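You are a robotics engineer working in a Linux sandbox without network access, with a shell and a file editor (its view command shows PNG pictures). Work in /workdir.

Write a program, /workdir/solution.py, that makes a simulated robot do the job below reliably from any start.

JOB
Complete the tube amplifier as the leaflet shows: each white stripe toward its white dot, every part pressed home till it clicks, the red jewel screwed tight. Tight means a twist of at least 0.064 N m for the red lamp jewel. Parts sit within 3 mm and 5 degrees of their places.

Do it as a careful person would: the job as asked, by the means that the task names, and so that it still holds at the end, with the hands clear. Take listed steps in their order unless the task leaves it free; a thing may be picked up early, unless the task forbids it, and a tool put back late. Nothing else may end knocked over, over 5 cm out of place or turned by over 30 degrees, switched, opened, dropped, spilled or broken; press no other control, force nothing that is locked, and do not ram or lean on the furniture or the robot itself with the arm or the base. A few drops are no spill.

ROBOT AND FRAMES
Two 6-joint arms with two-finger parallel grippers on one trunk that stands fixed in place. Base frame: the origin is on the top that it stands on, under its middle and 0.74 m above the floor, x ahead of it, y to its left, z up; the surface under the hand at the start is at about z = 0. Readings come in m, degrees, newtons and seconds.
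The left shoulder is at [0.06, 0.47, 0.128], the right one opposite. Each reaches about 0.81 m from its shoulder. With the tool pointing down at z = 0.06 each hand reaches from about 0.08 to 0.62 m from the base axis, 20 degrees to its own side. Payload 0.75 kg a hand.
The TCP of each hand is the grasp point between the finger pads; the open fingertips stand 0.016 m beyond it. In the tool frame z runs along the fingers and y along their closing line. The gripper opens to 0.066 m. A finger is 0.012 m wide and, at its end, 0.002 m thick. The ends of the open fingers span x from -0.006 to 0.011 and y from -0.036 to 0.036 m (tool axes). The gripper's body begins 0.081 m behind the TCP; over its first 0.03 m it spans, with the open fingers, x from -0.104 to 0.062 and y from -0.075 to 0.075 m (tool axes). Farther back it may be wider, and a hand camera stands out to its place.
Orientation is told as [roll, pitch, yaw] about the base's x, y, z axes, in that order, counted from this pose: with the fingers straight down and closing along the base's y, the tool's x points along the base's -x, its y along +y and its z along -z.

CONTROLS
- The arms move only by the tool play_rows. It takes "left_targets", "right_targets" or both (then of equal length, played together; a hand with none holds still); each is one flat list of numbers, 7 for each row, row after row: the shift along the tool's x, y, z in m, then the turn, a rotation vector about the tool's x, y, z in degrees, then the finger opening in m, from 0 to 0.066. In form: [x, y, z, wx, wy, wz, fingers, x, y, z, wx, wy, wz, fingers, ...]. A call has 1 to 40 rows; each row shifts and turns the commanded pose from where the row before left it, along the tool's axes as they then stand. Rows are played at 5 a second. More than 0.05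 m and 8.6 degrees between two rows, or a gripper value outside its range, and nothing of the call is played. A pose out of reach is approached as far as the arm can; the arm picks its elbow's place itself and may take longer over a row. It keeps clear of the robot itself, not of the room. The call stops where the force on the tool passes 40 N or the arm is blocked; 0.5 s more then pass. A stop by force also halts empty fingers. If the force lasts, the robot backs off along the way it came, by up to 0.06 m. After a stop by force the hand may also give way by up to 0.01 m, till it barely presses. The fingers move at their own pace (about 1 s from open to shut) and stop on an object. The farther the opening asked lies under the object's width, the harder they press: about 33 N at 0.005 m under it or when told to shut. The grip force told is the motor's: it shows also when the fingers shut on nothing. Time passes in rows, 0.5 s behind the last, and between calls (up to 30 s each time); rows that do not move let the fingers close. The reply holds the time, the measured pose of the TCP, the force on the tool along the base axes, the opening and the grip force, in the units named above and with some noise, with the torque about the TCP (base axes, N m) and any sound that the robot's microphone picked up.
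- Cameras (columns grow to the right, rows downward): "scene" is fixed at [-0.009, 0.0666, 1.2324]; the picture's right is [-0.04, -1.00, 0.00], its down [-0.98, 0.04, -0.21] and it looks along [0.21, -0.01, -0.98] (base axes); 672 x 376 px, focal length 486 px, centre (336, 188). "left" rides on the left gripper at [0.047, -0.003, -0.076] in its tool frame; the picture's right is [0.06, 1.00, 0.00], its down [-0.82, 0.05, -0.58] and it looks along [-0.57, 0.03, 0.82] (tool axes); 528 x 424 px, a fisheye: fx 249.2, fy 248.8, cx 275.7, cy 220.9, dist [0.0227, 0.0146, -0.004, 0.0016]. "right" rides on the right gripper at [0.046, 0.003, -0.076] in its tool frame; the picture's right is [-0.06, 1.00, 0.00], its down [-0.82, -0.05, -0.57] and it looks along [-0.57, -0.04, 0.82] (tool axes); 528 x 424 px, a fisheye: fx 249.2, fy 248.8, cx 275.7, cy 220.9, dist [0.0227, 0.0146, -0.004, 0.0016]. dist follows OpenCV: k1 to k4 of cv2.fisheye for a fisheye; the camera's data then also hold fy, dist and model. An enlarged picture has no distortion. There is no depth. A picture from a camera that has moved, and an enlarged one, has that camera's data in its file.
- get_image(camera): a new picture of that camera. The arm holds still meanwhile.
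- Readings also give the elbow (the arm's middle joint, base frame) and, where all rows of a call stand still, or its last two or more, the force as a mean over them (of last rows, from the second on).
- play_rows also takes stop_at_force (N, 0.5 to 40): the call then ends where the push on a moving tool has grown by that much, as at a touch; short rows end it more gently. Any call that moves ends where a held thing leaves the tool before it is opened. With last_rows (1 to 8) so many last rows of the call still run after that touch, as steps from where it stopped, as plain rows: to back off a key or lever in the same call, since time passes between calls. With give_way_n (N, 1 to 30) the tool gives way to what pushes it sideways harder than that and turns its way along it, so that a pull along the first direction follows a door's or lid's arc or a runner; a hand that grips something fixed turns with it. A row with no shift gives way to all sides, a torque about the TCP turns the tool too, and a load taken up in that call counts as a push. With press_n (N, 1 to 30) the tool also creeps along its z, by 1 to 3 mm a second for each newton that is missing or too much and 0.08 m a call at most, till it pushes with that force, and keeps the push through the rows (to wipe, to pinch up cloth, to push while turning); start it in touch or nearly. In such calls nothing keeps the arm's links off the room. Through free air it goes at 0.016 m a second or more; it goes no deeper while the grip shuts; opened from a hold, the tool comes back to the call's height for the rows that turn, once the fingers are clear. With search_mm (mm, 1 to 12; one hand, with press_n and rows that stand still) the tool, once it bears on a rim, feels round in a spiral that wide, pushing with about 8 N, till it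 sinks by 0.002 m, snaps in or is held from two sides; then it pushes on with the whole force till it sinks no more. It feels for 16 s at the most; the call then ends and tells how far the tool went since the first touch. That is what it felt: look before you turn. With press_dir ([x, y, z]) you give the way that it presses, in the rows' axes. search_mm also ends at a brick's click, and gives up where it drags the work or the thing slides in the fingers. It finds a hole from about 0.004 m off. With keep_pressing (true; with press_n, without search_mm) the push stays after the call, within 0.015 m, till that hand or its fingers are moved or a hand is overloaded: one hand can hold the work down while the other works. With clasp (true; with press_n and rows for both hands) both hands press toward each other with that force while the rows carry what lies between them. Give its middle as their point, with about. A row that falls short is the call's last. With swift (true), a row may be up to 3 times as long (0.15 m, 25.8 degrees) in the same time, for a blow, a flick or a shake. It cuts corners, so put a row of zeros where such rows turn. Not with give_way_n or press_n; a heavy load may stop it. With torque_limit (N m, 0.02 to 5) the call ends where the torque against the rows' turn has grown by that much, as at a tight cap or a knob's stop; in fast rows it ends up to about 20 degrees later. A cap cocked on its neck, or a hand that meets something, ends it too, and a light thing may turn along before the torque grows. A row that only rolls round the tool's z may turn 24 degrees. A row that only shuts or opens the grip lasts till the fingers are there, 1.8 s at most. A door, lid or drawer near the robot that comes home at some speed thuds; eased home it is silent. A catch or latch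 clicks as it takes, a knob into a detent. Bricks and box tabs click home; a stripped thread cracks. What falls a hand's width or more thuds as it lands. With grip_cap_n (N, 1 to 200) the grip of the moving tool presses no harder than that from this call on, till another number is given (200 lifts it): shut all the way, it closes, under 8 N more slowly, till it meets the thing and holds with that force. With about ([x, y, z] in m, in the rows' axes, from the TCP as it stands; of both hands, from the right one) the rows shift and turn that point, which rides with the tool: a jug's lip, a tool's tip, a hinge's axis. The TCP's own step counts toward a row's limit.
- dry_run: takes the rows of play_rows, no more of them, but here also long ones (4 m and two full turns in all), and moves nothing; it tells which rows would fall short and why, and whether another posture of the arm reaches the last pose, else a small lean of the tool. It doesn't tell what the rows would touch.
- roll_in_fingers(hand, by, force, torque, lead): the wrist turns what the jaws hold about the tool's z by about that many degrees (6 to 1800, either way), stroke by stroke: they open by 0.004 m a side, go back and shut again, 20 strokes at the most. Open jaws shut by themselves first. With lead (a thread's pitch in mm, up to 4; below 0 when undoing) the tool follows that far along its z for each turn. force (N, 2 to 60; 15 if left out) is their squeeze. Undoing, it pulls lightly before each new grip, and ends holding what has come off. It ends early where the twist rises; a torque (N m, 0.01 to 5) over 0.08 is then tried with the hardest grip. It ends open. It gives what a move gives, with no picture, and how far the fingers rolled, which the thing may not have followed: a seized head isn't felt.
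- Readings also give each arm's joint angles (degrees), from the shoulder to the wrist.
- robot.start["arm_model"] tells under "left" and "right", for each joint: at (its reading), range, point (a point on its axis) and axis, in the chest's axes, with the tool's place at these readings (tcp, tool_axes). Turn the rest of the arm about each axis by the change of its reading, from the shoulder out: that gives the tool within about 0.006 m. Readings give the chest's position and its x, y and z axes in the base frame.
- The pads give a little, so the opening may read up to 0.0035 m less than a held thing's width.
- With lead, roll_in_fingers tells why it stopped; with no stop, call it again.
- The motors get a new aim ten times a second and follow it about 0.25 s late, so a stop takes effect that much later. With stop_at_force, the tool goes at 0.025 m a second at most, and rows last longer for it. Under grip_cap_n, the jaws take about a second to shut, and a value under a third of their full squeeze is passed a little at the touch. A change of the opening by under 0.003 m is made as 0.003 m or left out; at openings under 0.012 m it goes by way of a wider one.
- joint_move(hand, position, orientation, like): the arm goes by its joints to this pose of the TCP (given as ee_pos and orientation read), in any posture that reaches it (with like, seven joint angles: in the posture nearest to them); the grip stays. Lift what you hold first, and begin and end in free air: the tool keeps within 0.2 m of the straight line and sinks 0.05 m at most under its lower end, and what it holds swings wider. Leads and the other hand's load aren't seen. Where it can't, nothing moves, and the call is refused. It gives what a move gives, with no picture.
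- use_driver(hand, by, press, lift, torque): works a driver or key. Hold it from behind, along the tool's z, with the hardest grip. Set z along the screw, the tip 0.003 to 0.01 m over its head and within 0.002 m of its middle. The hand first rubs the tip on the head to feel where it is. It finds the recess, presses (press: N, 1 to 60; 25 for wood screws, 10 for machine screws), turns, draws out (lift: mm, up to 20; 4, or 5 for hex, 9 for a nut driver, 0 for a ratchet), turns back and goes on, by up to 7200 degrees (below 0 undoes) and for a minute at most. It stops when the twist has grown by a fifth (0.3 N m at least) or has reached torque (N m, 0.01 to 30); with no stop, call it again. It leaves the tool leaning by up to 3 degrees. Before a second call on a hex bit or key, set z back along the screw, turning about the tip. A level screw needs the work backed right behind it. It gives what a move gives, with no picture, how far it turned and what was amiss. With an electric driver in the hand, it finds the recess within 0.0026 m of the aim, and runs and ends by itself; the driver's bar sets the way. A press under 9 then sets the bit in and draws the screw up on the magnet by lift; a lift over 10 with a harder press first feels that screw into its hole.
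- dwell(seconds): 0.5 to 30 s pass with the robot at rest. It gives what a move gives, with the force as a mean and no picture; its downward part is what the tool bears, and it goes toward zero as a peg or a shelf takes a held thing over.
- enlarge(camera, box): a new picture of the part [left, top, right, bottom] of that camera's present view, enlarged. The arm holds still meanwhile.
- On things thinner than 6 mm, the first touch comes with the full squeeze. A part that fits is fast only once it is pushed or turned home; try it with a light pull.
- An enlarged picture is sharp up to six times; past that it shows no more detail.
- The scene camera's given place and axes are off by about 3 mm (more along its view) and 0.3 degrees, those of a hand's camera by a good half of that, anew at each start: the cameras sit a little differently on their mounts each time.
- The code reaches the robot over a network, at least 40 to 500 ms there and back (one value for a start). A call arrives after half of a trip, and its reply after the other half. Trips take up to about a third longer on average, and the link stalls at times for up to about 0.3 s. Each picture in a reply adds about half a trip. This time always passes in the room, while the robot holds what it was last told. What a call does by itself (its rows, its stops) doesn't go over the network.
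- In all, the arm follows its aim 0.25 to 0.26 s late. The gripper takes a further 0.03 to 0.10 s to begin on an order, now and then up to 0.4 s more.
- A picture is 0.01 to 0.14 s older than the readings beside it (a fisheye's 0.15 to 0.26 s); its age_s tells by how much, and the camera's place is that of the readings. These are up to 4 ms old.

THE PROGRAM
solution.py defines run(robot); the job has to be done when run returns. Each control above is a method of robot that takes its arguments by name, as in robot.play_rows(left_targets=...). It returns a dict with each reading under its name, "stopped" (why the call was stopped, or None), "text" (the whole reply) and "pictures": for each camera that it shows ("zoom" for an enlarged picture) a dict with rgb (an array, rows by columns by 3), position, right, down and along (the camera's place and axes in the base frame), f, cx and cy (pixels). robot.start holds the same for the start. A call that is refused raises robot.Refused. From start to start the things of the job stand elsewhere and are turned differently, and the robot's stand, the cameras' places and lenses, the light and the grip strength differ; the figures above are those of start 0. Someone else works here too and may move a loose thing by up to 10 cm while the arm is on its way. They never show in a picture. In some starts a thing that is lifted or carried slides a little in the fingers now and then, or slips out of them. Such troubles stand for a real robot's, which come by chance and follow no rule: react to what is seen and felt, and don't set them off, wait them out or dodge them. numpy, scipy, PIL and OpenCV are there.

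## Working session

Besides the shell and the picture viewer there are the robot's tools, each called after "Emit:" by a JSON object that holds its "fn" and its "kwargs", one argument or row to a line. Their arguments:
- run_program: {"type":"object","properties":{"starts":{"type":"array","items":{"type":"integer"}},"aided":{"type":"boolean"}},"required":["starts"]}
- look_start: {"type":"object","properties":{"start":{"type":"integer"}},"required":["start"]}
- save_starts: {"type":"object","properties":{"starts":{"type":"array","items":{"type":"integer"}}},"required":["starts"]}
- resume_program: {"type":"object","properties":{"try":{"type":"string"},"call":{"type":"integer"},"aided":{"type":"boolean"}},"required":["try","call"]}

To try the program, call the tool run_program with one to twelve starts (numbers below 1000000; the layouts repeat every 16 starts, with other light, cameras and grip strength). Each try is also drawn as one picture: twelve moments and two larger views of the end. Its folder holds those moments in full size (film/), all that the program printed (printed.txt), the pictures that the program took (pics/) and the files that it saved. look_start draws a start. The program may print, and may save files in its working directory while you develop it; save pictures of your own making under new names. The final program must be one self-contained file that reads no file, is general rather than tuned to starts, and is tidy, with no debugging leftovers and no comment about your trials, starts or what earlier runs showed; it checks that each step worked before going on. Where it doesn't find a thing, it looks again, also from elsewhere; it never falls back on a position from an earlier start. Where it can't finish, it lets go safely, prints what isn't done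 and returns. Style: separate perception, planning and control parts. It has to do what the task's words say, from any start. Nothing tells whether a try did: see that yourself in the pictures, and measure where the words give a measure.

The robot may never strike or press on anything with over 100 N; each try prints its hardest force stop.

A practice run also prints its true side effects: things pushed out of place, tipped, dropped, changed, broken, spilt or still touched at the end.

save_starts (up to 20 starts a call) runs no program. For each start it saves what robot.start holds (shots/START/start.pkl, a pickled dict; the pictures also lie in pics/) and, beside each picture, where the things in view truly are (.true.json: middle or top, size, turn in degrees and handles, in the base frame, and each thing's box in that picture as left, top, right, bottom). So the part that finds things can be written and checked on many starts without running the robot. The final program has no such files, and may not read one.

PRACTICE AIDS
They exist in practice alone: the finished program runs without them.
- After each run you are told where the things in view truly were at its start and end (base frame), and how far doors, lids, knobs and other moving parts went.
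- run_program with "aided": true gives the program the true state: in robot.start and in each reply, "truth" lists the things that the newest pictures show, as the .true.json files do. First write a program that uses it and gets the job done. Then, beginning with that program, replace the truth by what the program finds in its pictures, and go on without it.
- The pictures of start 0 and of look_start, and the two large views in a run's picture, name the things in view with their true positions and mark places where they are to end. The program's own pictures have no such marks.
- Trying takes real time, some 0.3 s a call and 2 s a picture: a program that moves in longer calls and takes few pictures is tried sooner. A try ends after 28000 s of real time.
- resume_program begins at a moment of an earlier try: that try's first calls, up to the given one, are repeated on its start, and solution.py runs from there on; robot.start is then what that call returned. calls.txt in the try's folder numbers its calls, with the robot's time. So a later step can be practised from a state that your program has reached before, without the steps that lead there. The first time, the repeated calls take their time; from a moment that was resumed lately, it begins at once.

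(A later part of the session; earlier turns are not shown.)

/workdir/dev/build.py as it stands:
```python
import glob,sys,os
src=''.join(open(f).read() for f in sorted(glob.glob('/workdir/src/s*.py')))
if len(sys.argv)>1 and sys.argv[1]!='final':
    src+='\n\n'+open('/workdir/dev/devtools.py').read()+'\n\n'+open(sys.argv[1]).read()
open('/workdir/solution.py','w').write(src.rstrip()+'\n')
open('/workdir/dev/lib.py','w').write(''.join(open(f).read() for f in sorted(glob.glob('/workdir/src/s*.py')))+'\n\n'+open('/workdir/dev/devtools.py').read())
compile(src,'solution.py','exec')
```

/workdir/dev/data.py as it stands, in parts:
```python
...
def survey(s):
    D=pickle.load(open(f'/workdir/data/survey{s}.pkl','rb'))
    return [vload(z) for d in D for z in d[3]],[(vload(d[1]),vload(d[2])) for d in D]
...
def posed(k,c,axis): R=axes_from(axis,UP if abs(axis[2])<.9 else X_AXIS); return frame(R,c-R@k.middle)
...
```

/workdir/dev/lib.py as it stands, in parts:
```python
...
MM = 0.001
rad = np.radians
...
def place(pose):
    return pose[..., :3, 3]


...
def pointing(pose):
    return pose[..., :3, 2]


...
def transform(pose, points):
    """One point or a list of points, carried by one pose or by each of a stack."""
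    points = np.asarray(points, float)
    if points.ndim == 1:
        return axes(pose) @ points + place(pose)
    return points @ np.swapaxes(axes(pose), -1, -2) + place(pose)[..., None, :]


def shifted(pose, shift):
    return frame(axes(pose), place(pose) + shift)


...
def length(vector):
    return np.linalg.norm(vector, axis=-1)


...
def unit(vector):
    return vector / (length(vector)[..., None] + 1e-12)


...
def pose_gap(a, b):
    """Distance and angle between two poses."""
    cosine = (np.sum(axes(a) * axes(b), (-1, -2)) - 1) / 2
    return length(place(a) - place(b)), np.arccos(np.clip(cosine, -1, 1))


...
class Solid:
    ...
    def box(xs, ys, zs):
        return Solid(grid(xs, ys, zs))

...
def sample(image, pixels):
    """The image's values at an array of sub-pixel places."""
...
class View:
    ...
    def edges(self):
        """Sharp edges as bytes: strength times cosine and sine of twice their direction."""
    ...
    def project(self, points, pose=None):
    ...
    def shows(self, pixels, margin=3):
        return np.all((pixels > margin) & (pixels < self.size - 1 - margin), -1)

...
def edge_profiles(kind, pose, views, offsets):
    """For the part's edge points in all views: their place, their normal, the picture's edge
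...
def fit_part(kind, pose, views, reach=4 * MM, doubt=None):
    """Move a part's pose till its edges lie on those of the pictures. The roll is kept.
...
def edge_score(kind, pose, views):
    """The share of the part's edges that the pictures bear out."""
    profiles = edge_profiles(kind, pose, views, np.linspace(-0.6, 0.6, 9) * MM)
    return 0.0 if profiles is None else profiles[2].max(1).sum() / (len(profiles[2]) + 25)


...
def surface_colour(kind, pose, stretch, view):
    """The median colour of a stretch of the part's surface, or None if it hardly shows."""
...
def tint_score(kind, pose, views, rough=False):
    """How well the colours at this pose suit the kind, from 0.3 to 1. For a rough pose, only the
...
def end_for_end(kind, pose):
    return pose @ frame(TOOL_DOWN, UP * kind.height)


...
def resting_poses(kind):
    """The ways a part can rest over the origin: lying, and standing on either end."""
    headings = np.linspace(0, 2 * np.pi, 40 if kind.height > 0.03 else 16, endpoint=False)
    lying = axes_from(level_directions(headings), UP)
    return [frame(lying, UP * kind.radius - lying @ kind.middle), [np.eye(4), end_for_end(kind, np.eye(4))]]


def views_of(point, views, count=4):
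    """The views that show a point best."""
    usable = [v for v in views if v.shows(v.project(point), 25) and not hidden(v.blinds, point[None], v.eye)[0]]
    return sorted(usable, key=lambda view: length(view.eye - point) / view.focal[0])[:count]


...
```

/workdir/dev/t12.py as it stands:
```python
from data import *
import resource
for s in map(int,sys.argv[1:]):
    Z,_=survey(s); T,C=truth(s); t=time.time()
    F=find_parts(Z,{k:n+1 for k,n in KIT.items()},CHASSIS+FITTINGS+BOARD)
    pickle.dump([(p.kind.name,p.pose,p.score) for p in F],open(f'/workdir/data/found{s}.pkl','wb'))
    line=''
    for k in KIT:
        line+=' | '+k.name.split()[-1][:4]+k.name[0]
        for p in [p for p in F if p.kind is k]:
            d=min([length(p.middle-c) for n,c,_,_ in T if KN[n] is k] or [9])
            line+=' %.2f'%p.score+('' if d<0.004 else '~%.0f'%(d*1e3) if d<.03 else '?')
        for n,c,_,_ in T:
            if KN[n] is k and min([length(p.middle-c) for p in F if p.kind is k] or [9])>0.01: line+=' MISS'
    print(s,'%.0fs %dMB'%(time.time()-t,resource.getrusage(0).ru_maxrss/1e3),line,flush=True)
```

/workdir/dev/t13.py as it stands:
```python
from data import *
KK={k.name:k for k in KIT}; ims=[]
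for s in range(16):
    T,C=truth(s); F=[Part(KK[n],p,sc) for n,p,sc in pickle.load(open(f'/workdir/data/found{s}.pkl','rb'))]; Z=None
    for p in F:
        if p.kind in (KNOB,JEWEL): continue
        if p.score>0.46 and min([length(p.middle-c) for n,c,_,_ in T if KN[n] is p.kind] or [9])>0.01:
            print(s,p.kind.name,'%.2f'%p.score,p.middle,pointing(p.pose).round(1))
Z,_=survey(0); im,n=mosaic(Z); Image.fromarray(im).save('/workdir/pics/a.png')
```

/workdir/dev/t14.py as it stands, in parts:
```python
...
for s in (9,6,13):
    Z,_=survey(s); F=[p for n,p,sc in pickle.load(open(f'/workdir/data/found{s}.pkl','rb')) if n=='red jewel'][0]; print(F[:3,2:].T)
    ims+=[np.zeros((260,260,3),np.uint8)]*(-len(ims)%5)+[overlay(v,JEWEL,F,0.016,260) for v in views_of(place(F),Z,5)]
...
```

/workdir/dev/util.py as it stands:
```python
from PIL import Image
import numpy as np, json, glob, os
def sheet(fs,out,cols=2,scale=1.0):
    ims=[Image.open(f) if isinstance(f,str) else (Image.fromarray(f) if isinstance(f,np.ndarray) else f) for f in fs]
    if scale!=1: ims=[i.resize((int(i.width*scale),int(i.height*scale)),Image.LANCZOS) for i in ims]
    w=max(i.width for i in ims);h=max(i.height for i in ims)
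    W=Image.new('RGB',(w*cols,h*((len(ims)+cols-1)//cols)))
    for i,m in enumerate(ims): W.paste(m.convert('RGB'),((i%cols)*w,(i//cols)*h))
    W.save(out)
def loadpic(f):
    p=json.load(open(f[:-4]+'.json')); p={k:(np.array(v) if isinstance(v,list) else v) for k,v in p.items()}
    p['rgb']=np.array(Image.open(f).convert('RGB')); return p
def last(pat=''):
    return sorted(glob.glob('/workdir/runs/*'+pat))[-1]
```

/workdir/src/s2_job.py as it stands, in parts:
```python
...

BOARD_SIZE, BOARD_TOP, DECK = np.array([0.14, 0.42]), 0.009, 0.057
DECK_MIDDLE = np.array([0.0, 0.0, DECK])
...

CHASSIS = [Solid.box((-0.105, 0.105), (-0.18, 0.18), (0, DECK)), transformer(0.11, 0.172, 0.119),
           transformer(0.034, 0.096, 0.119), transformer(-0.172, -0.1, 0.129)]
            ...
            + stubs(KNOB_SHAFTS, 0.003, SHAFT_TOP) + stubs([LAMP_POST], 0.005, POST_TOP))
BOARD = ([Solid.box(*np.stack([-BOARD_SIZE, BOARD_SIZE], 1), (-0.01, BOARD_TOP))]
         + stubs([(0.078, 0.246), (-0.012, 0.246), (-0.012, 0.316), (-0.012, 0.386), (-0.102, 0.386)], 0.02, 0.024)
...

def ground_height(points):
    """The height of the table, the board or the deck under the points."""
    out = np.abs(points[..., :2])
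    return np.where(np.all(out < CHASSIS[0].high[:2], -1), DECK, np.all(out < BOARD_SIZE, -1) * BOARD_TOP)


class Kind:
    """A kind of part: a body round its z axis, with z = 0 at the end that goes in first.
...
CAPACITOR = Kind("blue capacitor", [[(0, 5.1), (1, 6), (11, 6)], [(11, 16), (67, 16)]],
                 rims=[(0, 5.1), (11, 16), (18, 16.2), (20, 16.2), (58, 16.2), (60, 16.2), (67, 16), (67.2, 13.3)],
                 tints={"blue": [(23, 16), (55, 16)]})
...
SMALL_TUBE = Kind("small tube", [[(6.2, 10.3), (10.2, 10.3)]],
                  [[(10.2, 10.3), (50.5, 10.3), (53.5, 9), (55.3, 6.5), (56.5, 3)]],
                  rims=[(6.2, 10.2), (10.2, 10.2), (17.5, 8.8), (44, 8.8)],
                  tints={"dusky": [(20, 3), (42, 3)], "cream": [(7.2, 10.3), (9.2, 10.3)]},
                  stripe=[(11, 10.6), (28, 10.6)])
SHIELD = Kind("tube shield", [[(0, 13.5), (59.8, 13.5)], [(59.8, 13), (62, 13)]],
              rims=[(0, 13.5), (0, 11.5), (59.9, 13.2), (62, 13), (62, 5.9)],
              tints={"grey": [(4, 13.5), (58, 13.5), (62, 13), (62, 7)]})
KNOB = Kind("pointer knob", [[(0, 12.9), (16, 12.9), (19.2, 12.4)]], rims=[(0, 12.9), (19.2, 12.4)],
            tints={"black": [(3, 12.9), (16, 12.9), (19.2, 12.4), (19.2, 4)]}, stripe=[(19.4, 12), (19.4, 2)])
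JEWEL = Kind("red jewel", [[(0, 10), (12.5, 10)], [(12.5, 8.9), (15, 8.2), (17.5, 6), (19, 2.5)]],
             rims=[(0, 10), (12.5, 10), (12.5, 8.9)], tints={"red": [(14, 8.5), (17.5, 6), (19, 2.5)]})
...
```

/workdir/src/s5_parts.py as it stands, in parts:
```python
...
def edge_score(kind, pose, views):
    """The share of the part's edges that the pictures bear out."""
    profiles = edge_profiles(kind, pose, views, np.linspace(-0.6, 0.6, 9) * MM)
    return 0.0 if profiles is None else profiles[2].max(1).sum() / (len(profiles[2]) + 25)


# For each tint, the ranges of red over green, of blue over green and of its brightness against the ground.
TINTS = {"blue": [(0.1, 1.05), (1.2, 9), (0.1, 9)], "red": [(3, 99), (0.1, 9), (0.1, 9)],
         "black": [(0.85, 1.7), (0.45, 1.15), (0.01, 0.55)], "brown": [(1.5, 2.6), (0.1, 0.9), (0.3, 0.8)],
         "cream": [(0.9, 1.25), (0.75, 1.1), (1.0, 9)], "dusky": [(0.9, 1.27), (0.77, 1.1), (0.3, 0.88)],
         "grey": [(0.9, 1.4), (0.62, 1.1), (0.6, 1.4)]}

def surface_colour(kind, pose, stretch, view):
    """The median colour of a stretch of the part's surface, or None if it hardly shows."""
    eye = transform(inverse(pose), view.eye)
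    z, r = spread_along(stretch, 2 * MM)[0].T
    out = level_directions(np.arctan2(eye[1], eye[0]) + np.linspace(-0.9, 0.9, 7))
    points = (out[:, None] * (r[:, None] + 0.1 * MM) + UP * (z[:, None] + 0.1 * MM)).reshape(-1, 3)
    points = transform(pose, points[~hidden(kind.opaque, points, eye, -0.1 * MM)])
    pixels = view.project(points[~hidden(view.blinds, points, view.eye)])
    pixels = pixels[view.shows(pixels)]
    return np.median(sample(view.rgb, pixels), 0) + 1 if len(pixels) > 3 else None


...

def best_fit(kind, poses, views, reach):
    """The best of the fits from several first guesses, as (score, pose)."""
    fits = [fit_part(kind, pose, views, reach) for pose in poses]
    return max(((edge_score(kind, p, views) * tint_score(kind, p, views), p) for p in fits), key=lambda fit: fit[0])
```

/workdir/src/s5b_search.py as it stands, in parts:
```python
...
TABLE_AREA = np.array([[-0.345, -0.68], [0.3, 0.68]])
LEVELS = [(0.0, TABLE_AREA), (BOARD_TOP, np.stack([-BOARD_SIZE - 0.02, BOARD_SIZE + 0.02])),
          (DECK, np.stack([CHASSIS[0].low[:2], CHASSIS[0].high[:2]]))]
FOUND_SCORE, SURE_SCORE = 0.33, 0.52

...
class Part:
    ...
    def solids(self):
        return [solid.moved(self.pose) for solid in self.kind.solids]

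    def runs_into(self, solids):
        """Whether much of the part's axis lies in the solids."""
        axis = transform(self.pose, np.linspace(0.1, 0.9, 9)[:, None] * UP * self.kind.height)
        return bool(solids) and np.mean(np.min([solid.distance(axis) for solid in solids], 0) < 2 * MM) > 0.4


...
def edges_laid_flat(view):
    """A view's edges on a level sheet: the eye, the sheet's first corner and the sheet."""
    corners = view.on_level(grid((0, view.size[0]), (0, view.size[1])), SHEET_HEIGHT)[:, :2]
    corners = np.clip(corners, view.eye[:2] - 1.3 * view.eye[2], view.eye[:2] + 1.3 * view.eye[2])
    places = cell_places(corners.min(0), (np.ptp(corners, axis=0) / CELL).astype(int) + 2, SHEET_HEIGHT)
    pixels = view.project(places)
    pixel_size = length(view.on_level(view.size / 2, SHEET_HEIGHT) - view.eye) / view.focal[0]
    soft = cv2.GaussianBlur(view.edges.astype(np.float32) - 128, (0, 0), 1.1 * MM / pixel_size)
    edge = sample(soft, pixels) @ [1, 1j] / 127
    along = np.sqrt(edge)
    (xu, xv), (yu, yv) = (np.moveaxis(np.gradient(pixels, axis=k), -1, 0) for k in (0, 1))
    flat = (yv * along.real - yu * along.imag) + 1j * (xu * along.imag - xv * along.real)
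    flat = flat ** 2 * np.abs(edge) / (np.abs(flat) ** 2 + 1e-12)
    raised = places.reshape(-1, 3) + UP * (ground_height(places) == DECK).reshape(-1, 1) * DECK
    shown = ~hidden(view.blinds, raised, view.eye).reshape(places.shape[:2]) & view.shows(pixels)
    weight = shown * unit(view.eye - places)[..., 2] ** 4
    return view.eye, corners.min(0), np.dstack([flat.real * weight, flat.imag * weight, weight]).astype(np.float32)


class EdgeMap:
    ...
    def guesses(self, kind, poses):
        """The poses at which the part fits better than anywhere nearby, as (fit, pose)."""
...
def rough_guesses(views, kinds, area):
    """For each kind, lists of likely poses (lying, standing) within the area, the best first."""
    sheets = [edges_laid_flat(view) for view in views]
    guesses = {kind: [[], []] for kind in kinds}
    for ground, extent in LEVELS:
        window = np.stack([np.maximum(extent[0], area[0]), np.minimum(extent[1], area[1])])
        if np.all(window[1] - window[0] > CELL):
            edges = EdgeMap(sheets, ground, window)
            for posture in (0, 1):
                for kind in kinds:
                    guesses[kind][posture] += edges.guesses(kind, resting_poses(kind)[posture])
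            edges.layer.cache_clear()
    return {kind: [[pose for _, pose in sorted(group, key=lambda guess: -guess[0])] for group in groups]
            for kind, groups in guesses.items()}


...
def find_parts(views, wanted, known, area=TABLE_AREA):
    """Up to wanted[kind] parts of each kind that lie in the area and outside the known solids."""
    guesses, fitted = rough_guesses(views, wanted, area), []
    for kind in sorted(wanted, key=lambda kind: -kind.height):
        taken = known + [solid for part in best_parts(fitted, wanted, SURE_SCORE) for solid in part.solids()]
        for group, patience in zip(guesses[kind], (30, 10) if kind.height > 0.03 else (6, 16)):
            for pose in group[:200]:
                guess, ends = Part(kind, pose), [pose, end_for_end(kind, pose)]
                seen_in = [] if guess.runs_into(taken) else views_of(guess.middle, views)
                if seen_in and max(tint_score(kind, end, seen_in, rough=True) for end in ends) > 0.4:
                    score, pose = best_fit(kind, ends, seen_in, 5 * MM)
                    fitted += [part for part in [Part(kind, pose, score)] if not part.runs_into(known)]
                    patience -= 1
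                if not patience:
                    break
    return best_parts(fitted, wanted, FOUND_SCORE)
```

View /workdir/pics/a.png

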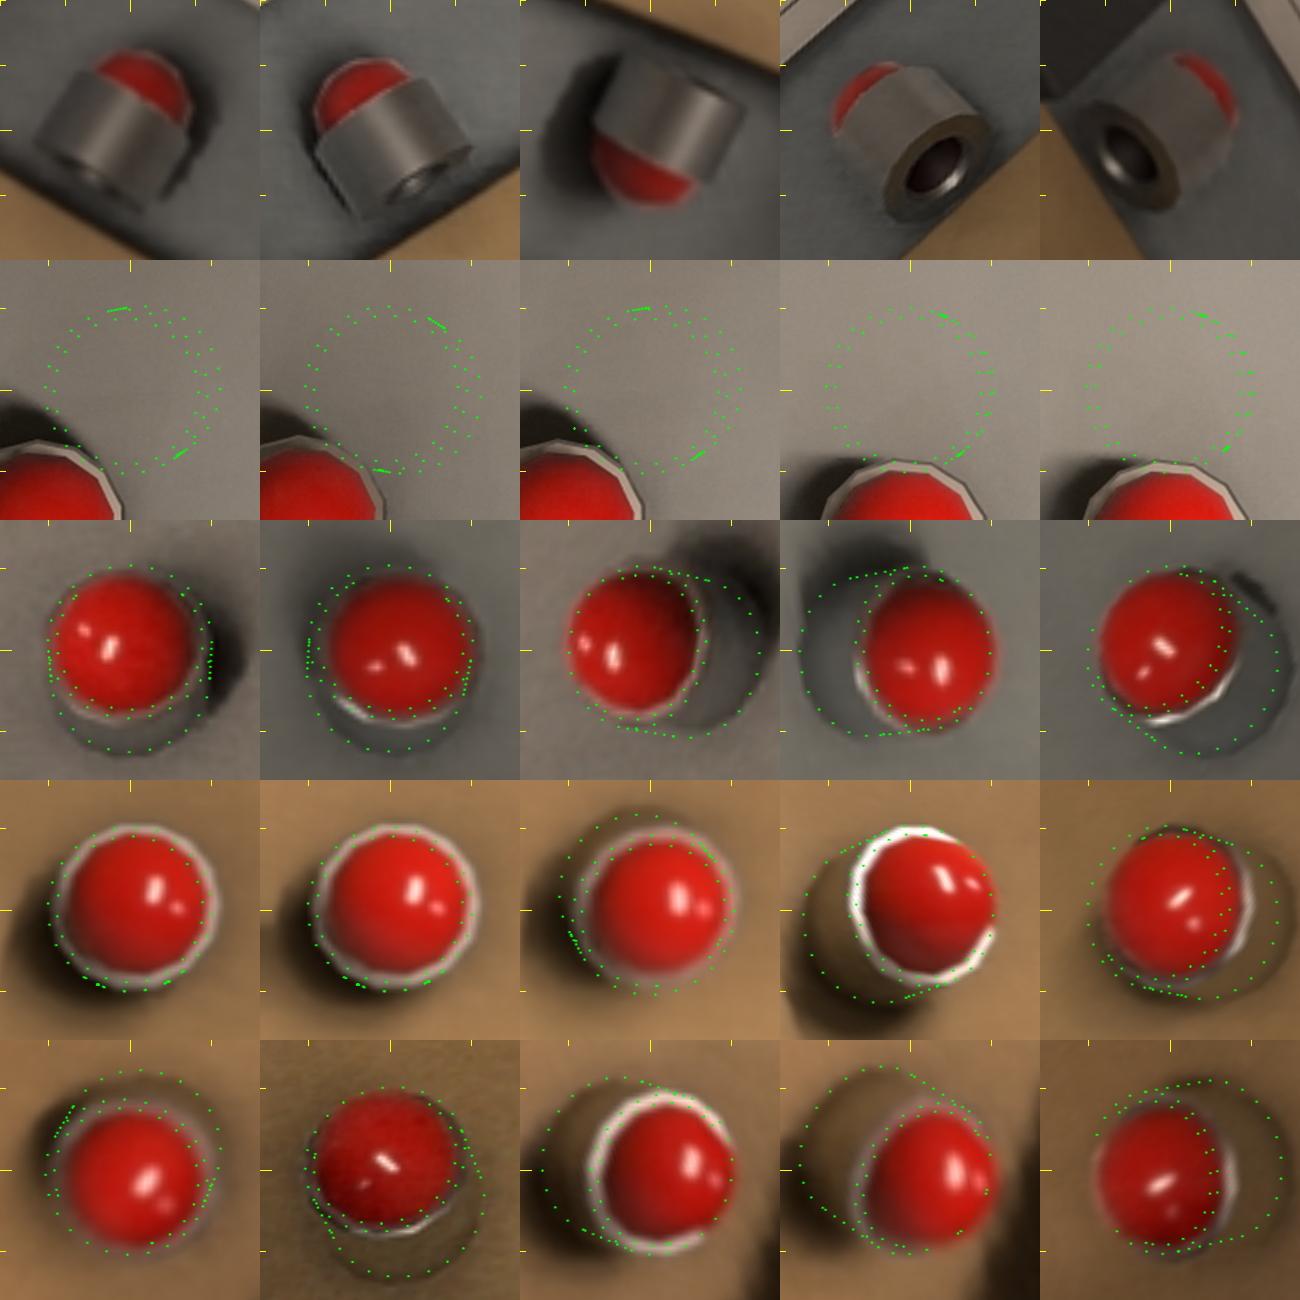

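```bash
cd /workdir/dev; cat > t15.py <<'E'
from data import *
def jewel(p):
    h,R,r,zc,hole=p; a=np.linspace(np.arcsin(np.clip((h-zc)/r,-.9,.9)),rad(76),5)
    return Kind('j',[[(0,R),(h,R)],[(zc+r*np.sin(t),r*np.cos(t)) for t in a]],rims=[(0,R),(0,hole),(h,R),(h,r*np.cos(a[0]))],tints={})
cases=[]
Z,_=survey(0); c=np.array([0.143,-0.23,0.01]); V=views_of(c,Z,5); k=jewel([14.5,10,8.5,14,5.5])
cases.append([V,max((fit_part(k,shifted(P,c*[1,1,0]),V) for P in resting_poses(k)[0]),key=lambda P:edge_score(k,P,V))])
for s in (9,6,13,1,2,3,4,5):
    Z,_=survey(s); F=[p for n,p,sc in pickle.load(open(f'/workdir/data/found{s}.pkl','rb')) if n=='red jewel'][0]; cases.append([views_of(place(F),Z,6),F])
del Z
def sc(p):
    k=jewel(p); t=0
    for i,c in enumerate(cases):
        P=fit_part(k,c[1],c[0],2*MM); pr=edge_profiles(k,P,c[0],np.linspace(-.15,.15,3)*MM); t+=pr[2].mean()*(4 if i==0 else 1)
    return t/12
p=np.array([14.5,10,8.5,14,5.5]); b=sc(p)
for st in (0.6,0.3,0.15):
  for _ in range(2):
    for i in range(5):
        for d in (st,-st):
            q=p.copy(); q[i]+=d; v=sc(q)
            if v>b: b,p=v,q
  print(p,b)
k=jewel(p); print(k.outlines[1]*1000)
for c in cases: P=fit_part(k,c[1],c[0],2*MM); print(place(P),pointing(P).round(2),edge_score(k,P,c[0]))
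E
python3 t15.py
```

```text
[13.3 10.   8.5 12.8  6.1] 0.43423634315275234
[13.  10.3  8.5 12.8  6.1] 0.4445611435329204
[13.  10.3  8.5 12.8  6.1] 0.4445611435329204
[[13.      8.4976]
 [15.7087  7.9868]
 [18.1116  6.6361]
 [19.9558  4.5874]
 [21.0475  2.0563]]
[ 0.1331 -0.228   0.0108] [ 1.   -0.06 -0.05] 0.5291879223675487
[ 0.1805 -0.0354  0.0006] [0.01 0.03 1.  ] 0.560062099405317
[ 0.0783 -0.3473  0.0096] [0.02 0.01 1.  ] 0.656041483847654
[ 0.0641 -0.2154  0.0081] [0.04 0.02 1.  ] 0.5709470917285616
[-0.099  -0.4637  0.0013] [-0.03 -0.05  1.  ] 0.6658421192733056
[ 0.228  -0.0953 -0.0007] [0.02 0.01 1.  ] 0.6030066457932348
[ 0.2101 -0.0143 -0.0021] [0.02 0.03 1.  ] 0.5761423767044744
[ 0.2014 -0.0584 -0.0014] [0.07 0.06 1.  ] 0.6148509629422475
[-0.0071 -0.3371  0.0085] [-0.02 -0.02  1.  ] 0.5869853622833896
```

```bash
cd /workdir; python3 - <<'E'
p='src/s2_job.py'; s=open(p).read()
a=s.index('JEWEL = Kind'); b=s.index('KIT =')
s=s[:a]+'''JEWEL = Kind("red jewel", [[(0, 10.2), (13, 10.2)], [(13, 8.5), (15.8, 8), (18.2, 6.6), (20.1, 4.6), (21.3, 2)]],
             rims=[(0, 10.2), (0, 6), (13, 10.2), (13, 8.5)], tints={"red": [(14, 8.5), (18.2, 6.6), (21.3, 2)]})
'''+s[b:]
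open(p,'w').write(s)
p='src/s5_parts.py'; s=open(p).read()
s=s.replace("np.linspace(-0.9, 0.9, 7)","np.linspace(-0.6, 0.6, 7)")
s=s.replace('"grey": [(0.9, 1.4), (0.62, 1.1), (0.6, 1.4)]','"grey": [(0.9, 1.25), (0.75, 1.1), (0.6, 1.8)]')
open(p,'w').write(s)
p='src/s5b_search.py'; s=open(p).read()
s=s.replace('''    def runs_into(self, solids):''','''    def can_rest(self):
        """Whether the part could be at rest so: not sunk into the table, and not on a round head."""
        lowest = min(solid.low[2] for solid in self.solids())
        on_head = pointing(self.pose)[2] < -0.8 and self.kind not in (CAPACITOR, SHIELD, KNOB)
        return lowest > ground_height(self.middle) - BOARD_TOP - 2 * MM and not on_head

    def runs_into(self, solids):''')
s=s.replace('''            for posture in (0, 1):
                for kind in kinds:
                    guesses[kind][posture] += edges.guesses(kind, resting_poses(kind)[posture])
''','''            for posture in (0, 1):
                for kind in kinds:
                    if not (posture and ground == DECK and kind.height > 0.03):
                        guesses[kind][posture] += edges.guesses(kind, resting_poses(kind)[posture])
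''')
s=s.replace('''                    fitted += [part for part in [Part(kind, pose, score)] if not part.runs_into(known)]
''','''                    part = Part(kind, pose, score)
                    if part.can_rest() and not part.runs_into(known):
                        fitted.append(part)
''')
s=s.replace("(6, 16)","(12, 16)")
open(p,'w').write(s)
E
python3 dev/build.py dev/e7.py; cd dev; (python3 t12.py 0 1 2 3 4 5 6 7 & python3 t12.py 8 9 10 11 12 13 14 15; wait) | sort -n | sed 's/| capab.*| rectb/rectb/'; python3 t13.py
```

```text
0 23s 290MB  rectb 0.71 | tubes 0.57 0.54 0.53 | shiet 0.71 0.68 0.64 0.43? | knobp 0.72 0.71 0.71? 0.42? | jewer
1 22s 324MB  rectb 0.62 | tubes 0.53 0.50 0.48 | shiet 0.66 0.62 0.60 0.45? | knobp 0.73 0.73 0.72? 0.45? | jewer 0.66?
2 24s 364MB  rectb 0.58 0.44? | tubes 0.65 0.64 0.59 | shiet 0.74 0.71 0.61 0.49? | knobp 0.73 0.68 0.54? 0.36? | jewer 0.58?
3 25s 400MB  rectb 0.63 | tubes 0.54 0.52 MISS | shiet 0.73 0.64 0.61 0.55? | knobp 0.72 0.72 0.64? | jewer 0.58?
4 24s 400MB  rectb 0.57 | tubes 0.59 0.56 0.55 | shiet 0.76 0.72 0.56 0.46? | knobp 0.77? 0.74 0.73 0.43? | jewer 0.60?
5 27s 400MB  rectb 0.62 0.54? | tubes 0.66 0.55 0.49 | shiet 0.71 0.66 0.61 0.51? | knobp 0.66 0.65 0.61? 0.37? | jewer 0.59?
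6 36s 426MB  rectb 0.64 0.35? | tubes 0.61 0.54 0.52 | shiet 0.70 0.67 0.61 0.42? | knobp 0.65 0.64 0.62? 0.37? | jewer 0.67?
7 24s 426MB  rectb 0.58 | tubes 0.54 0.53? 0.45 | shiet 0.71 0.67 0.65 0.58? | knobp 0.75 0.70 0.69 0.43? | jewer 0.64?
8 23s 289MB  rectb 0.54 | tubes 0.67 0.60 0.53 | shiet 0.78 0.70 0.67 0.44? | knobp 0.73 0.71 0.67? 0.48? | jewer 0.67?
9 22s 326MB  rectb 0.60 0.49? | tubes 0.58 0.57 0.51 | shiet 0.76 0.73 0.61? 0.58 | knobp 0.69 0.64 0.63? 0.38? | jewer 0.58?
10 25s 364MB  rectb 0.63 0.37? | tubes 0.60 0.60 0.53 | shiet 0.67 0.65 0.59 0.48? | knobp 0.72? 0.68 0.66 0.33? | jewer 0.58?
11 24s 396MB  rectb 0.60 | tubes 0.51 0.42 MISS | shiet 0.73 0.60 0.53 0.42? | knobp 0.70 0.69? 0.65 0.33? | jewer 0.64?
12 24s 396MB  rectb 0.65 0.38? | tubes 0.55 0.51 0.37 | shiet 0.66 0.60 0.51 0.45? | knobp 0.66? 0.62 0.62 0.35? | jewer 0.61?
13 28s 397MB  rectb 0.66 | tubes 0.62 0.60 0.45 | shiet 0.70 0.67 0.66 0.41? | knobp 0.72? 0.66 0.64 0.40? | jewer 0.56?
14 28s 429MB  rectb 0.66 | tubes 0.57 0.56 0.50 | shiet 0.74 0.67 0.59 0.44? | knobp 0.76? 0.75 0.72 0.39? | jewer 0.62? 0.39?
15 29s 429MB  rectb 0.63 0.34? | tubes 0.56 0.54 0.49 | shiet 0.72 0.71 0.66 0.41? | knobp 0.72 0.70? 0.68 0.42? | jewer 0.60?
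2 tube shield 0.49 [ 0.1881 -0.5338  0.0152] [ 0.  -1.   0.1]
3 tube shield 0.55 [ 0.1406 -0.21    0.0123] [-0.  1.  0.]
5 brown rectifier 0.54 [-0.104   0.3826  0.0567] [-0.  0.  1.]
5 tube shield 0.51 [ 0.1888 -0.5324  0.0168] [-0.  -1.   0.1]
7 tube shield 0.58 [ 0.1408 -0.2053  0.0133] [ 0.  1. -0.]
7 small tube 0.53 [ 0.1507 -0.1495  0.0104] [-0.6 -0.8  0. ]
9 tube shield 0.61 [ 0.193  -0.5388  0.0127] [-0.  1. -0.]
9 brown rectifier 0.49 [-0.1046  0.3832  0.0563] [0. 0. 1.]
10 tube shield 0.48 [-0.1185 -0.3824  0.042 ] [0. 0. 1.]
```

```bash
cd /workdir; python3 - <<'E'
p='src/s2_job.py'; s=open(p).read()
s=s.replace("BOARD_SIZE, BOARD_TOP, DECK = np.array([0.14, 0.42]), 0.009, 0.057","BOARD_TOP, DECK = 0.009, 0.057\nBOARD_AREA, DECK_AREA = np.array([[-0.152, -0.42], [0.128, 0.42]]), np.array([[-0.105, -0.18], [0.105, 0.18]])")
s=s.replace("Solid.box((-0.105, 0.105), (-0.18, 0.18), (0, DECK))","Solid.box(*DECK_AREA.T, (0, DECK))")
s=s.replace("Solid.box(*np.stack([-BOARD_SIZE, BOARD_SIZE], 1), (-0.01, BOARD_TOP))","Solid.box(*BOARD_AREA.T, (-0.01, BOARD_TOP))")
s=s.replace('''def ground_height(points):''','''def within(area, points):
    return np.all((points[..., :2] > area[0]) & (points[..., :2] < area[1]), -1)


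def ground_height(points):''')
s=s.replace('''    out = np.abs(points[..., :2])
    return np.where(np.all(out < CHASSIS[0].high[:2], -1), DECK, np.all(out < BOARD_SIZE, -1) * BOARD_TOP)''','''    return np.where(within(DECK_AREA, points), DECK, within(BOARD_AREA, points) * BOARD_TOP)''')
open(p,'w').write(s)
p='src/s5b_search.py'; s=open(p).read()
a=s.index('LEVELS ='); b=s.index('FOUND_SCORE,')
s=s[:a]+"LEVELS = [(0.0, TABLE_AREA), (BOARD_TOP, BOARD_AREA + [[-0.02], [0.02]]), (DECK, DECK_AREA)]\n"+s[b:]
s=s.replace("(ground_height(places) == DECK)","within(DECK_AREA, places)")
open(p,'w').write(s)
E
python3 dev/build.py dev/e7.py; cd dev; cat > t16.py <<'E'
from data import *
k=SMALL_TUBE
for s,c in ((3,[-0.138,-0.463,0.01]),(11,[-0.171,-0.308,0.015]),(11,[0.09,-0.221,0.019]),(12,[0.052,-0.316,0.019]),(7,[0.058,-0.344,0.02])):
    Z,_=survey(s); c=np.array(c); G=rough_guesses(Z,[k],TABLE_AREA)[k][0]
    for i,p in enumerate(G):
        if length(transform(p,k.middle)-c)<0.015:
            V=views_of(c,Z); e=[p,end_for_end(k,p)]; f=[fit_part(k,x,V,5*MM) for x in e]
            print(s,i,len(V),(transform(p,k.middle)-c)*1000,[round(tint_score(k,x,V,True),2) for x in e],[(round(edge_score(k,x,V),2),round(tint_score(k,x,V),2),round(length(transform(x,k.middle)-c)*1e3,1)) for x in f])
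E
python3 t16.py | sed 's/np.float64//g'
```

```text
3 2 2 [5.  7.  0.3] [(1.0), (1.0)] [((0.42), (0.66), (7.3)), ((0.31), (0.3), (5.5))]
11 55 4 [-6.  -4.  -4.7] [(1.0), (1.0)] [((0.41), (0.4), (6.2)), ((0.3), (0.51), (5.5))]
11 67 4 [-1.   0.   4.3] [(1.0), (1.0)] [((0.49), (1.0), (2.5)), ((0.34), (0.35), (3.3))]
11 3 4 [-2.  -5.   0.3] [(1.0), (1.0)] [((0.43), (0.3), (5.6)), ((0.42), (1.0), (1.2))]
11 51 4 [-3.  -5.  -8.7] [(1.0), (1.0)] [((0.43), (0.3), (5.5)), ((0.29), (0.3), (7.0))]
12 2 4 [ 4.  -4.   0.3] [(1.0), (1.0)] [((0.46), (0.3), (4.9)), ((0.37), (1.0), (2.7))]
12 23 4 [ 5.  -2.  -8.7] [(1.0), (1.0)] [((0.46), (0.3), (4.9)), ((0.46), (1.0), (1.2))]
7 31 4 [ 0.   0.  -0.7] [(1.0), (1.0)] [((0.45), (1.0), (2.2)), ((0.32), (1.0), (3.1))]
7 703 4 [ 1.  -0.  -9.7] [(1.0), (1.0)] [((0.45), (1.0), (2.0)), ((0.27), (1.0), (2.3))]
7 748 4 [-14.    0.   -0.7] [(0.76), (0.86)] [((0.19), (0.3), (15.0)), ((0.15), (0.66), (16.6))]
```

```bash
cd /workdir; python3 - <<'E'
p='src/s5_parts.py'; s=open(p).read()
a=s.index('def best_fit')
s=s[:a]+'''def slid_into_place(kind, pose, views, reach):
    """The pose slid along the part's axis to where the edges across it match best."""
    offsets = np.arange(-reach, reach + 1e-6, 0.4 * MM)
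    profiles = edge_profiles(kind, pose, views, offsets)
    if profiles is None:
        return pose
    _, normals, strength, _ = profiles
    columns = np.round((np.outer(normals @ pointing(pose), offsets) + reach) / (0.4 * MM)).astype(int)
    votes = np.take_along_axis(np.maximum(strength, 0), np.minimum(columns, len(offsets) - 1), 1).sum(0)
    return shifted(pose, pointing(pose) * offsets[np.argmax(np.convolve(votes, np.ones(3), "same"))])


def best_fit(kind, poses, views, reach):
    """The best of the fits from several first guesses, as (score, pose)."""
    fits = [fit_part(kind, pose, views, reach) for pose in poses]
    slid = [slid_into_place(kind, pose, views, 2 * reach) for pose in fits]
    fits += [fit_part(kind, b, views, 2 * MM) for a, b in zip(fits, slid) if pose_gap(a, b)[0] > 1 * MM]
    return max(((edge_score(kind, p, views) * tint_score(kind, p, views), p) for p in fits), key=lambda fit: fit[0])


'''
open(p,'w').write(s)
p='src/s5b_search.py'; s=open(p).read()
s=s.replace("(30, 10) if","(36 if kind is SMALL_TUBE else 16, 8) if")
open(p,'w').write(s)
E
python3 dev/build.py dev/e7.py; cd dev; (python3 t12.py 0 1 2 3 4 5 6 7 & python3 t12.py 8 9 10 11 12 13 14 15; wait) | sort -n ; python3 t13.py
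```

```text
0 26s 290MB  | capab 0.81 0.80 | tubeb 0.69 0.68 0.63 0.62 | rectb 0.71 | tubes 0.57 0.54 0.53 | shiet 0.71 0.68 0.64 0.43? | knobp 0.72 0.71 0.71? 0.42? | jewer
1 25s 324MB  | capab 0.76 0.72 | tubeb 0.57 0.56 0.56 0.51 0.34? | rectb 0.62 | tubes 0.57 0.50 0.48 | shiet 0.66 0.62 0.60 0.45? | knobp 0.73 0.73 0.72? 0.45? | jewer 0.66?
2 28s 363MB  | capab 0.79 0.78 | tubeb 0.64 0.57 0.56 0.56 | rectb 0.58 0.44? | tubes 0.65 0.64 0.59 | shiet 0.74 0.71 0.61 0.49? | knobp 0.73 0.68 0.54? 0.36? | jewer 0.58? 0.38?
3 27s 397MB  | capab 0.79 0.73 | tubeb 0.64 0.60 0.55 0.54 | rectb 0.63 | tubes 0.54 0.52 0.51 | shiet 0.73 0.64 0.61 0.55? | knobp 0.72 0.72 0.64? | jewer 0.58?
4 33s 397MB  | capab 0.84 0.78 | tubeb 0.68 0.66 0.63 0.62 | rectb 0.57 | tubes 0.59 0.56 0.55 | shiet 0.76 0.72 0.56 0.46? | knobp 0.77? 0.74 0.73 0.43? | jewer 0.60?
5 28s 397MB  | capab 0.87 0.79 | tubeb 0.67 0.62 0.61 0.55 0.36? | rectb 0.62 | tubes 0.66 0.55 0.51? 0.49 | shiet 0.71 0.66 0.61 0.51? | knobp 0.66 0.65 0.61? 0.37? | jewer 0.59?
6 25s 426MB  | capab 0.85 0.77 | tubeb 0.65 0.62 0.62 0.55 | rectb 0.64 0.35? | tubes 0.61 0.54 0.52 0.40? | shiet 0.70 0.67 0.61 0.41? | knobp 0.65 0.64 0.62? 0.37? | jewer 0.67?
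7 31s 426MB  | capab 0.75 0.69 | tubeb 0.64 0.58 0.56 0.47 | rectb 0.58 | tubes 0.54? 0.54 0.45 | shiet 0.71 0.67 0.65 0.58? | knobp 0.75 0.70 0.69 0.43? | jewer 0.64?
8 26s 290MB  | capab 0.81 0.81 | tubeb 0.66 0.60 0.59 0.58 | rectb 0.54 | tubes 0.67 0.60 0.53 | shiet 0.78 0.70 0.67 0.44? | knobp 0.73 0.71 0.67? 0.48? | jewer 0.67?
9 25s 326MB  | capab 0.85 0.76 | tubeb 0.70 0.59 0.56 0.56 | rectb 0.60 0.49? | tubes 0.58 0.57 0.51 | shiet 0.76 0.73 0.61? 0.58 | knobp 0.69 0.64 0.63? 0.38? | jewer 0.58?
10 30s 365MB  | capab 0.77 0.77 | tubeb 0.60 0.57 0.56 0.55 | rectb 0.63 0.36? | tubes 0.60 0.60 0.53 | shiet 0.67 0.65 0.59 0.48? | knobp 0.72? 0.68 0.66 0.33? | jewer 0.58?
11 31s 398MB  | capab 0.81 0.72 | tubeb 0.55 0.55 0.53 0.51 | rectb 0.60 | tubes 0.52 0.52 0.50 | shiet 0.73 0.60 0.53 0.41? | knobp 0.70 0.69? 0.65 0.33? | jewer 0.64? 0.41?
12 33s 398MB  | capab 0.76 0.73 | tubeb 0.66 0.62 0.61 0.53 | rectb 0.65 | tubes 0.55 0.51 0.51 | shiet 0.66 0.60 0.51 0.46? | knobp 0.66? 0.62 0.62 0.35? | jewer 0.61?
13 27s 398MB  | capab 0.80 0.76 | tubeb 0.65 0.64 0.60 0.56 | rectb 0.66 | tubes 0.62 0.60 0.45 | shiet 0.70 0.67 0.66 0.40? | knobp 0.72? 0.66 0.64 0.40? | jewer 0.56?
14 24s 429MB  | capab 0.73 0.70 | tubeb 0.66 0.62 0.62 0.60 | rectb 0.66 | tubes 0.57 0.56 0.55? 0.50 | shiet 0.74 0.67 0.59 0.45? | knobp 0.76? 0.75 0.72 0.39? | jewer 0.62? 0.39?
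15 30s 429MB  | capab 0.77 0.73 | tubeb 0.64 0.61 0.59 0.55 | rectb 0.63 0.34? | tubes 0.56 0.54 0.49 | shiet 0.72 0.71 0.66 0.41? | knobp 0.72 0.70? 0.68 0.42? | jewer 0.60?
2 tube shield 0.49 [ 0.1881 -0.5338  0.0152] [ 0.  -1.   0.1]
3 tube shield 0.55 [ 0.1406 -0.21    0.0123] [-0.  1.  0.]
5 tube shield 0.51 [ 0.1888 -0.5324  0.0168] [-0.  -1.   0.1]
5 small tube 0.51 [-0.104   0.3831  0.0618] [-0.  -0.1  1. ]
7 tube shield 0.58 [ 0.1408 -0.2053  0.0133] [ 0.  1. -0.]
7 small tube 0.54 [ 0.1504 -0.1496  0.0107] [-0.6 -0.8  0. ]
9 tube shield 0.61 [ 0.193  -0.5388  0.0127] [-0.  1. -0.]
9 brown rectifier 0.49 [-0.1046  0.3832  0.0563] [0. 0. 1.]
10 tube shield 0.48 [-0.1185 -0.3824  0.042 ] [0. 0. 1.]
14 small tube 0.55 [-0.1045  0.3834  0.0615] [-0.1 -0.1  1. ]
```

```bash
cd /workdir/dev; cat > t16.py <<'E'
from data import *
k=JEWEL
for s,c in ((0,[0.143,-0.229,0.01]),):
    Z,_=survey(s); c=np.array(c); G=rough_guesses(Z,[k],TABLE_AREA)[k]
    for g in G:
      for i,p in enumerate(g):
        if length(transform(p,k.middle)-c)<0.015:
            V=views_of(c,Z); e=[p,end_for_end(k,p)]; f=[fit_part(k,x,V,5*MM) for x in e]
            print(s,i,len(V),(transform(p,k.middle)-c)*1000,pointing(p),[round(tint_score(k,x,V,True),2) for x in e],[(round(edge_score(k,x,V),2),round(tint_score(k,x,V),2),round(length(transform(x,k.middle)-c)*1e3,1)) for x in f])
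    P=posed(k,c,np.array([1,-.06,0])); P=fit_part(k,P,V); print([surface_colour(k,P,k.tints['red'],v) for v in V])
Z,_=survey(5); print(len(views_of(np.array([-0.104,0.383,0.05]),Z,9)),len(views_of(np.array([-0.1185,-0.383,0.04]),Z,9)))
E
python3 t16.py | sed 's/np.float64//g'
```

```text
0 36 4 [2.  1.  0.2] [1. 0. 0.] [(0.36), (0.3)] [((0.51), (1.0), (0.5)), ((0.31), (0.3), (5.8))]
0 658 4 [-3.   9.   9.2] [0. 1. 0.] [(0.3), (0.3)] [((0.37), (0.3), (14.8)), ((0.31), (0.3), (8.9))]
0 661 4 [-1.  -9.   9.2] [-0. -1.  0.] [(0.3), (0.3)] [((0.27), (0.3), (17.7)), ((0.24), (0.3), (13.0))]
0 782 4 [-1.   1.   9.2] [1. 0. 0.] [(0.5), (0.3)] [((0.35), (1.0), (3.0)), ((0.28), (0.3), (6.5))]
0 30 4 [ 2.   -1.    0.65] [0. 0. 1.] [(0.3), (0.67)] [((0.34), (0.3), (1.7)), ((0.37), (0.3), (6.6))]
0 31 4 [-3.    1.    9.65] [0. 0. 1.] [(0.3), (0.67)] [((0.38), (0.3), (8.3)), ((0.33), (0.67), (8.7))]
[array([103.5,  28. ,  22.5]), array([117.,  32.,  26.]), array([77., 26., 21.]), array([112.,  40.,  34.])]
1 4
```

```bash
cd /workdir; sed -i 's/rough=True) for end in ends) > 0.4/rough=True) for end in ends) > 0.33/' src/s5b_search.py; sed -i 's/"red": \[(3, 99)/"red": [(2.7, 99)/' src/s5_parts.py
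python3 - <<'E'
p='/workdir/src/s5_parts.py'; s=open(p).read()
s=s.replace("    return 0.0 if profiles is None else profiles[2].max(1).sum() / (len(profiles[2]) + 25)","    return 0.0 if profiles is None else profiles[2].max(1).sum() / (len(profiles[2]) + 25)")
open(p,'w').write(s)
E
cat > src/s5c_obstacles.py <<'E'
# ======================================================================================
# Perception: whatever else stands on the table
# ======================================================================================

def stereo_points(first, second):
    """Surface points from two wide views that were taken side by side."""
    baseline = second.eye - first.eye
    across = unit(baseline)
    ahead = first.rays(first.size * [0.5, 0.3])
    down = unit(np.cross(ahead, across))
    camera, focal = np.stack([across, down, np.cross(across, down)], 1), 220.0
    flat = np.stack(np.meshgrid(np.arange(-300, 230), np.arange(-110, 130), [focal]), -1)[:, :, 0] / focal
    rays = flat @ camera.T
    pixels = [view.project(view.eye + rays) for view in (first, second)]
    images = [sample(view.rgb, at) for view, at in zip((first, second), pixels)]
    matcher = cv2.StereoSGBM_create(minDisparity=0, numDisparities=80, blockSize=5, P1=400, P2=2400,
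                                    uniquenessRatio=15, speckleWindowSize=150, speckleRange=1, disp12MaxDiff=1)
    disparity = matcher.compute(*images) / 16
    texture = cv2.blur(np.abs(cv2.Sobel(cv2.blur(images[0][..., 1], (3, 3)), cv2.CV_32F, 1, 0)), (7, 7))
    usable = (disparity > 1) & (texture > 7) & first.shows(pixels[0]) & second.shows(pixels[1])
    spans = rays[usable] * (focal * length(baseline) / disparity[usable])[:, None]
    return first.eye + spans[length(spans) < 0.5]


E
python3 dev/build.py dev/e7.py; cd dev; cat > t17.py <<'E'
from data import *
ims=[]
for s in map(int,sys.argv[1:]):
    _,F=survey(s); t=time.time(); lo=np.array([-0.36,-0.75,0]); N=(80,150,36); votes=np.zeros(N,int)
    for a,b in F:
        P=stereo_points(a,b); I=np.floor((P-lo)/0.01).astype(int); I=I[np.all((I>=0)&(I<N),1)]
        c=np.zeros(N,int); np.add.at(c,tuple(I.T),1); votes+=c>=4
    print(time.time()-t)
    for th in (1,2):
        H=((votes>=th)*np.arange(1,37)).max(2)
        ims.append(cv2.resize(cv2.applyColorMap((H*7).astype(np.uint8),cv2.COLORMAP_TURBO)[::-1,::-1,::-1],None,fx=5,fy=5,interpolation=cv2.INTER_NEAREST))
sheet(ims,'/workdir/pics/a.png',cols=2)
E
python3 t17.py 0 7 9
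```

```text
1.933711051940918
1.614715337753296
1.5909960269927979
```

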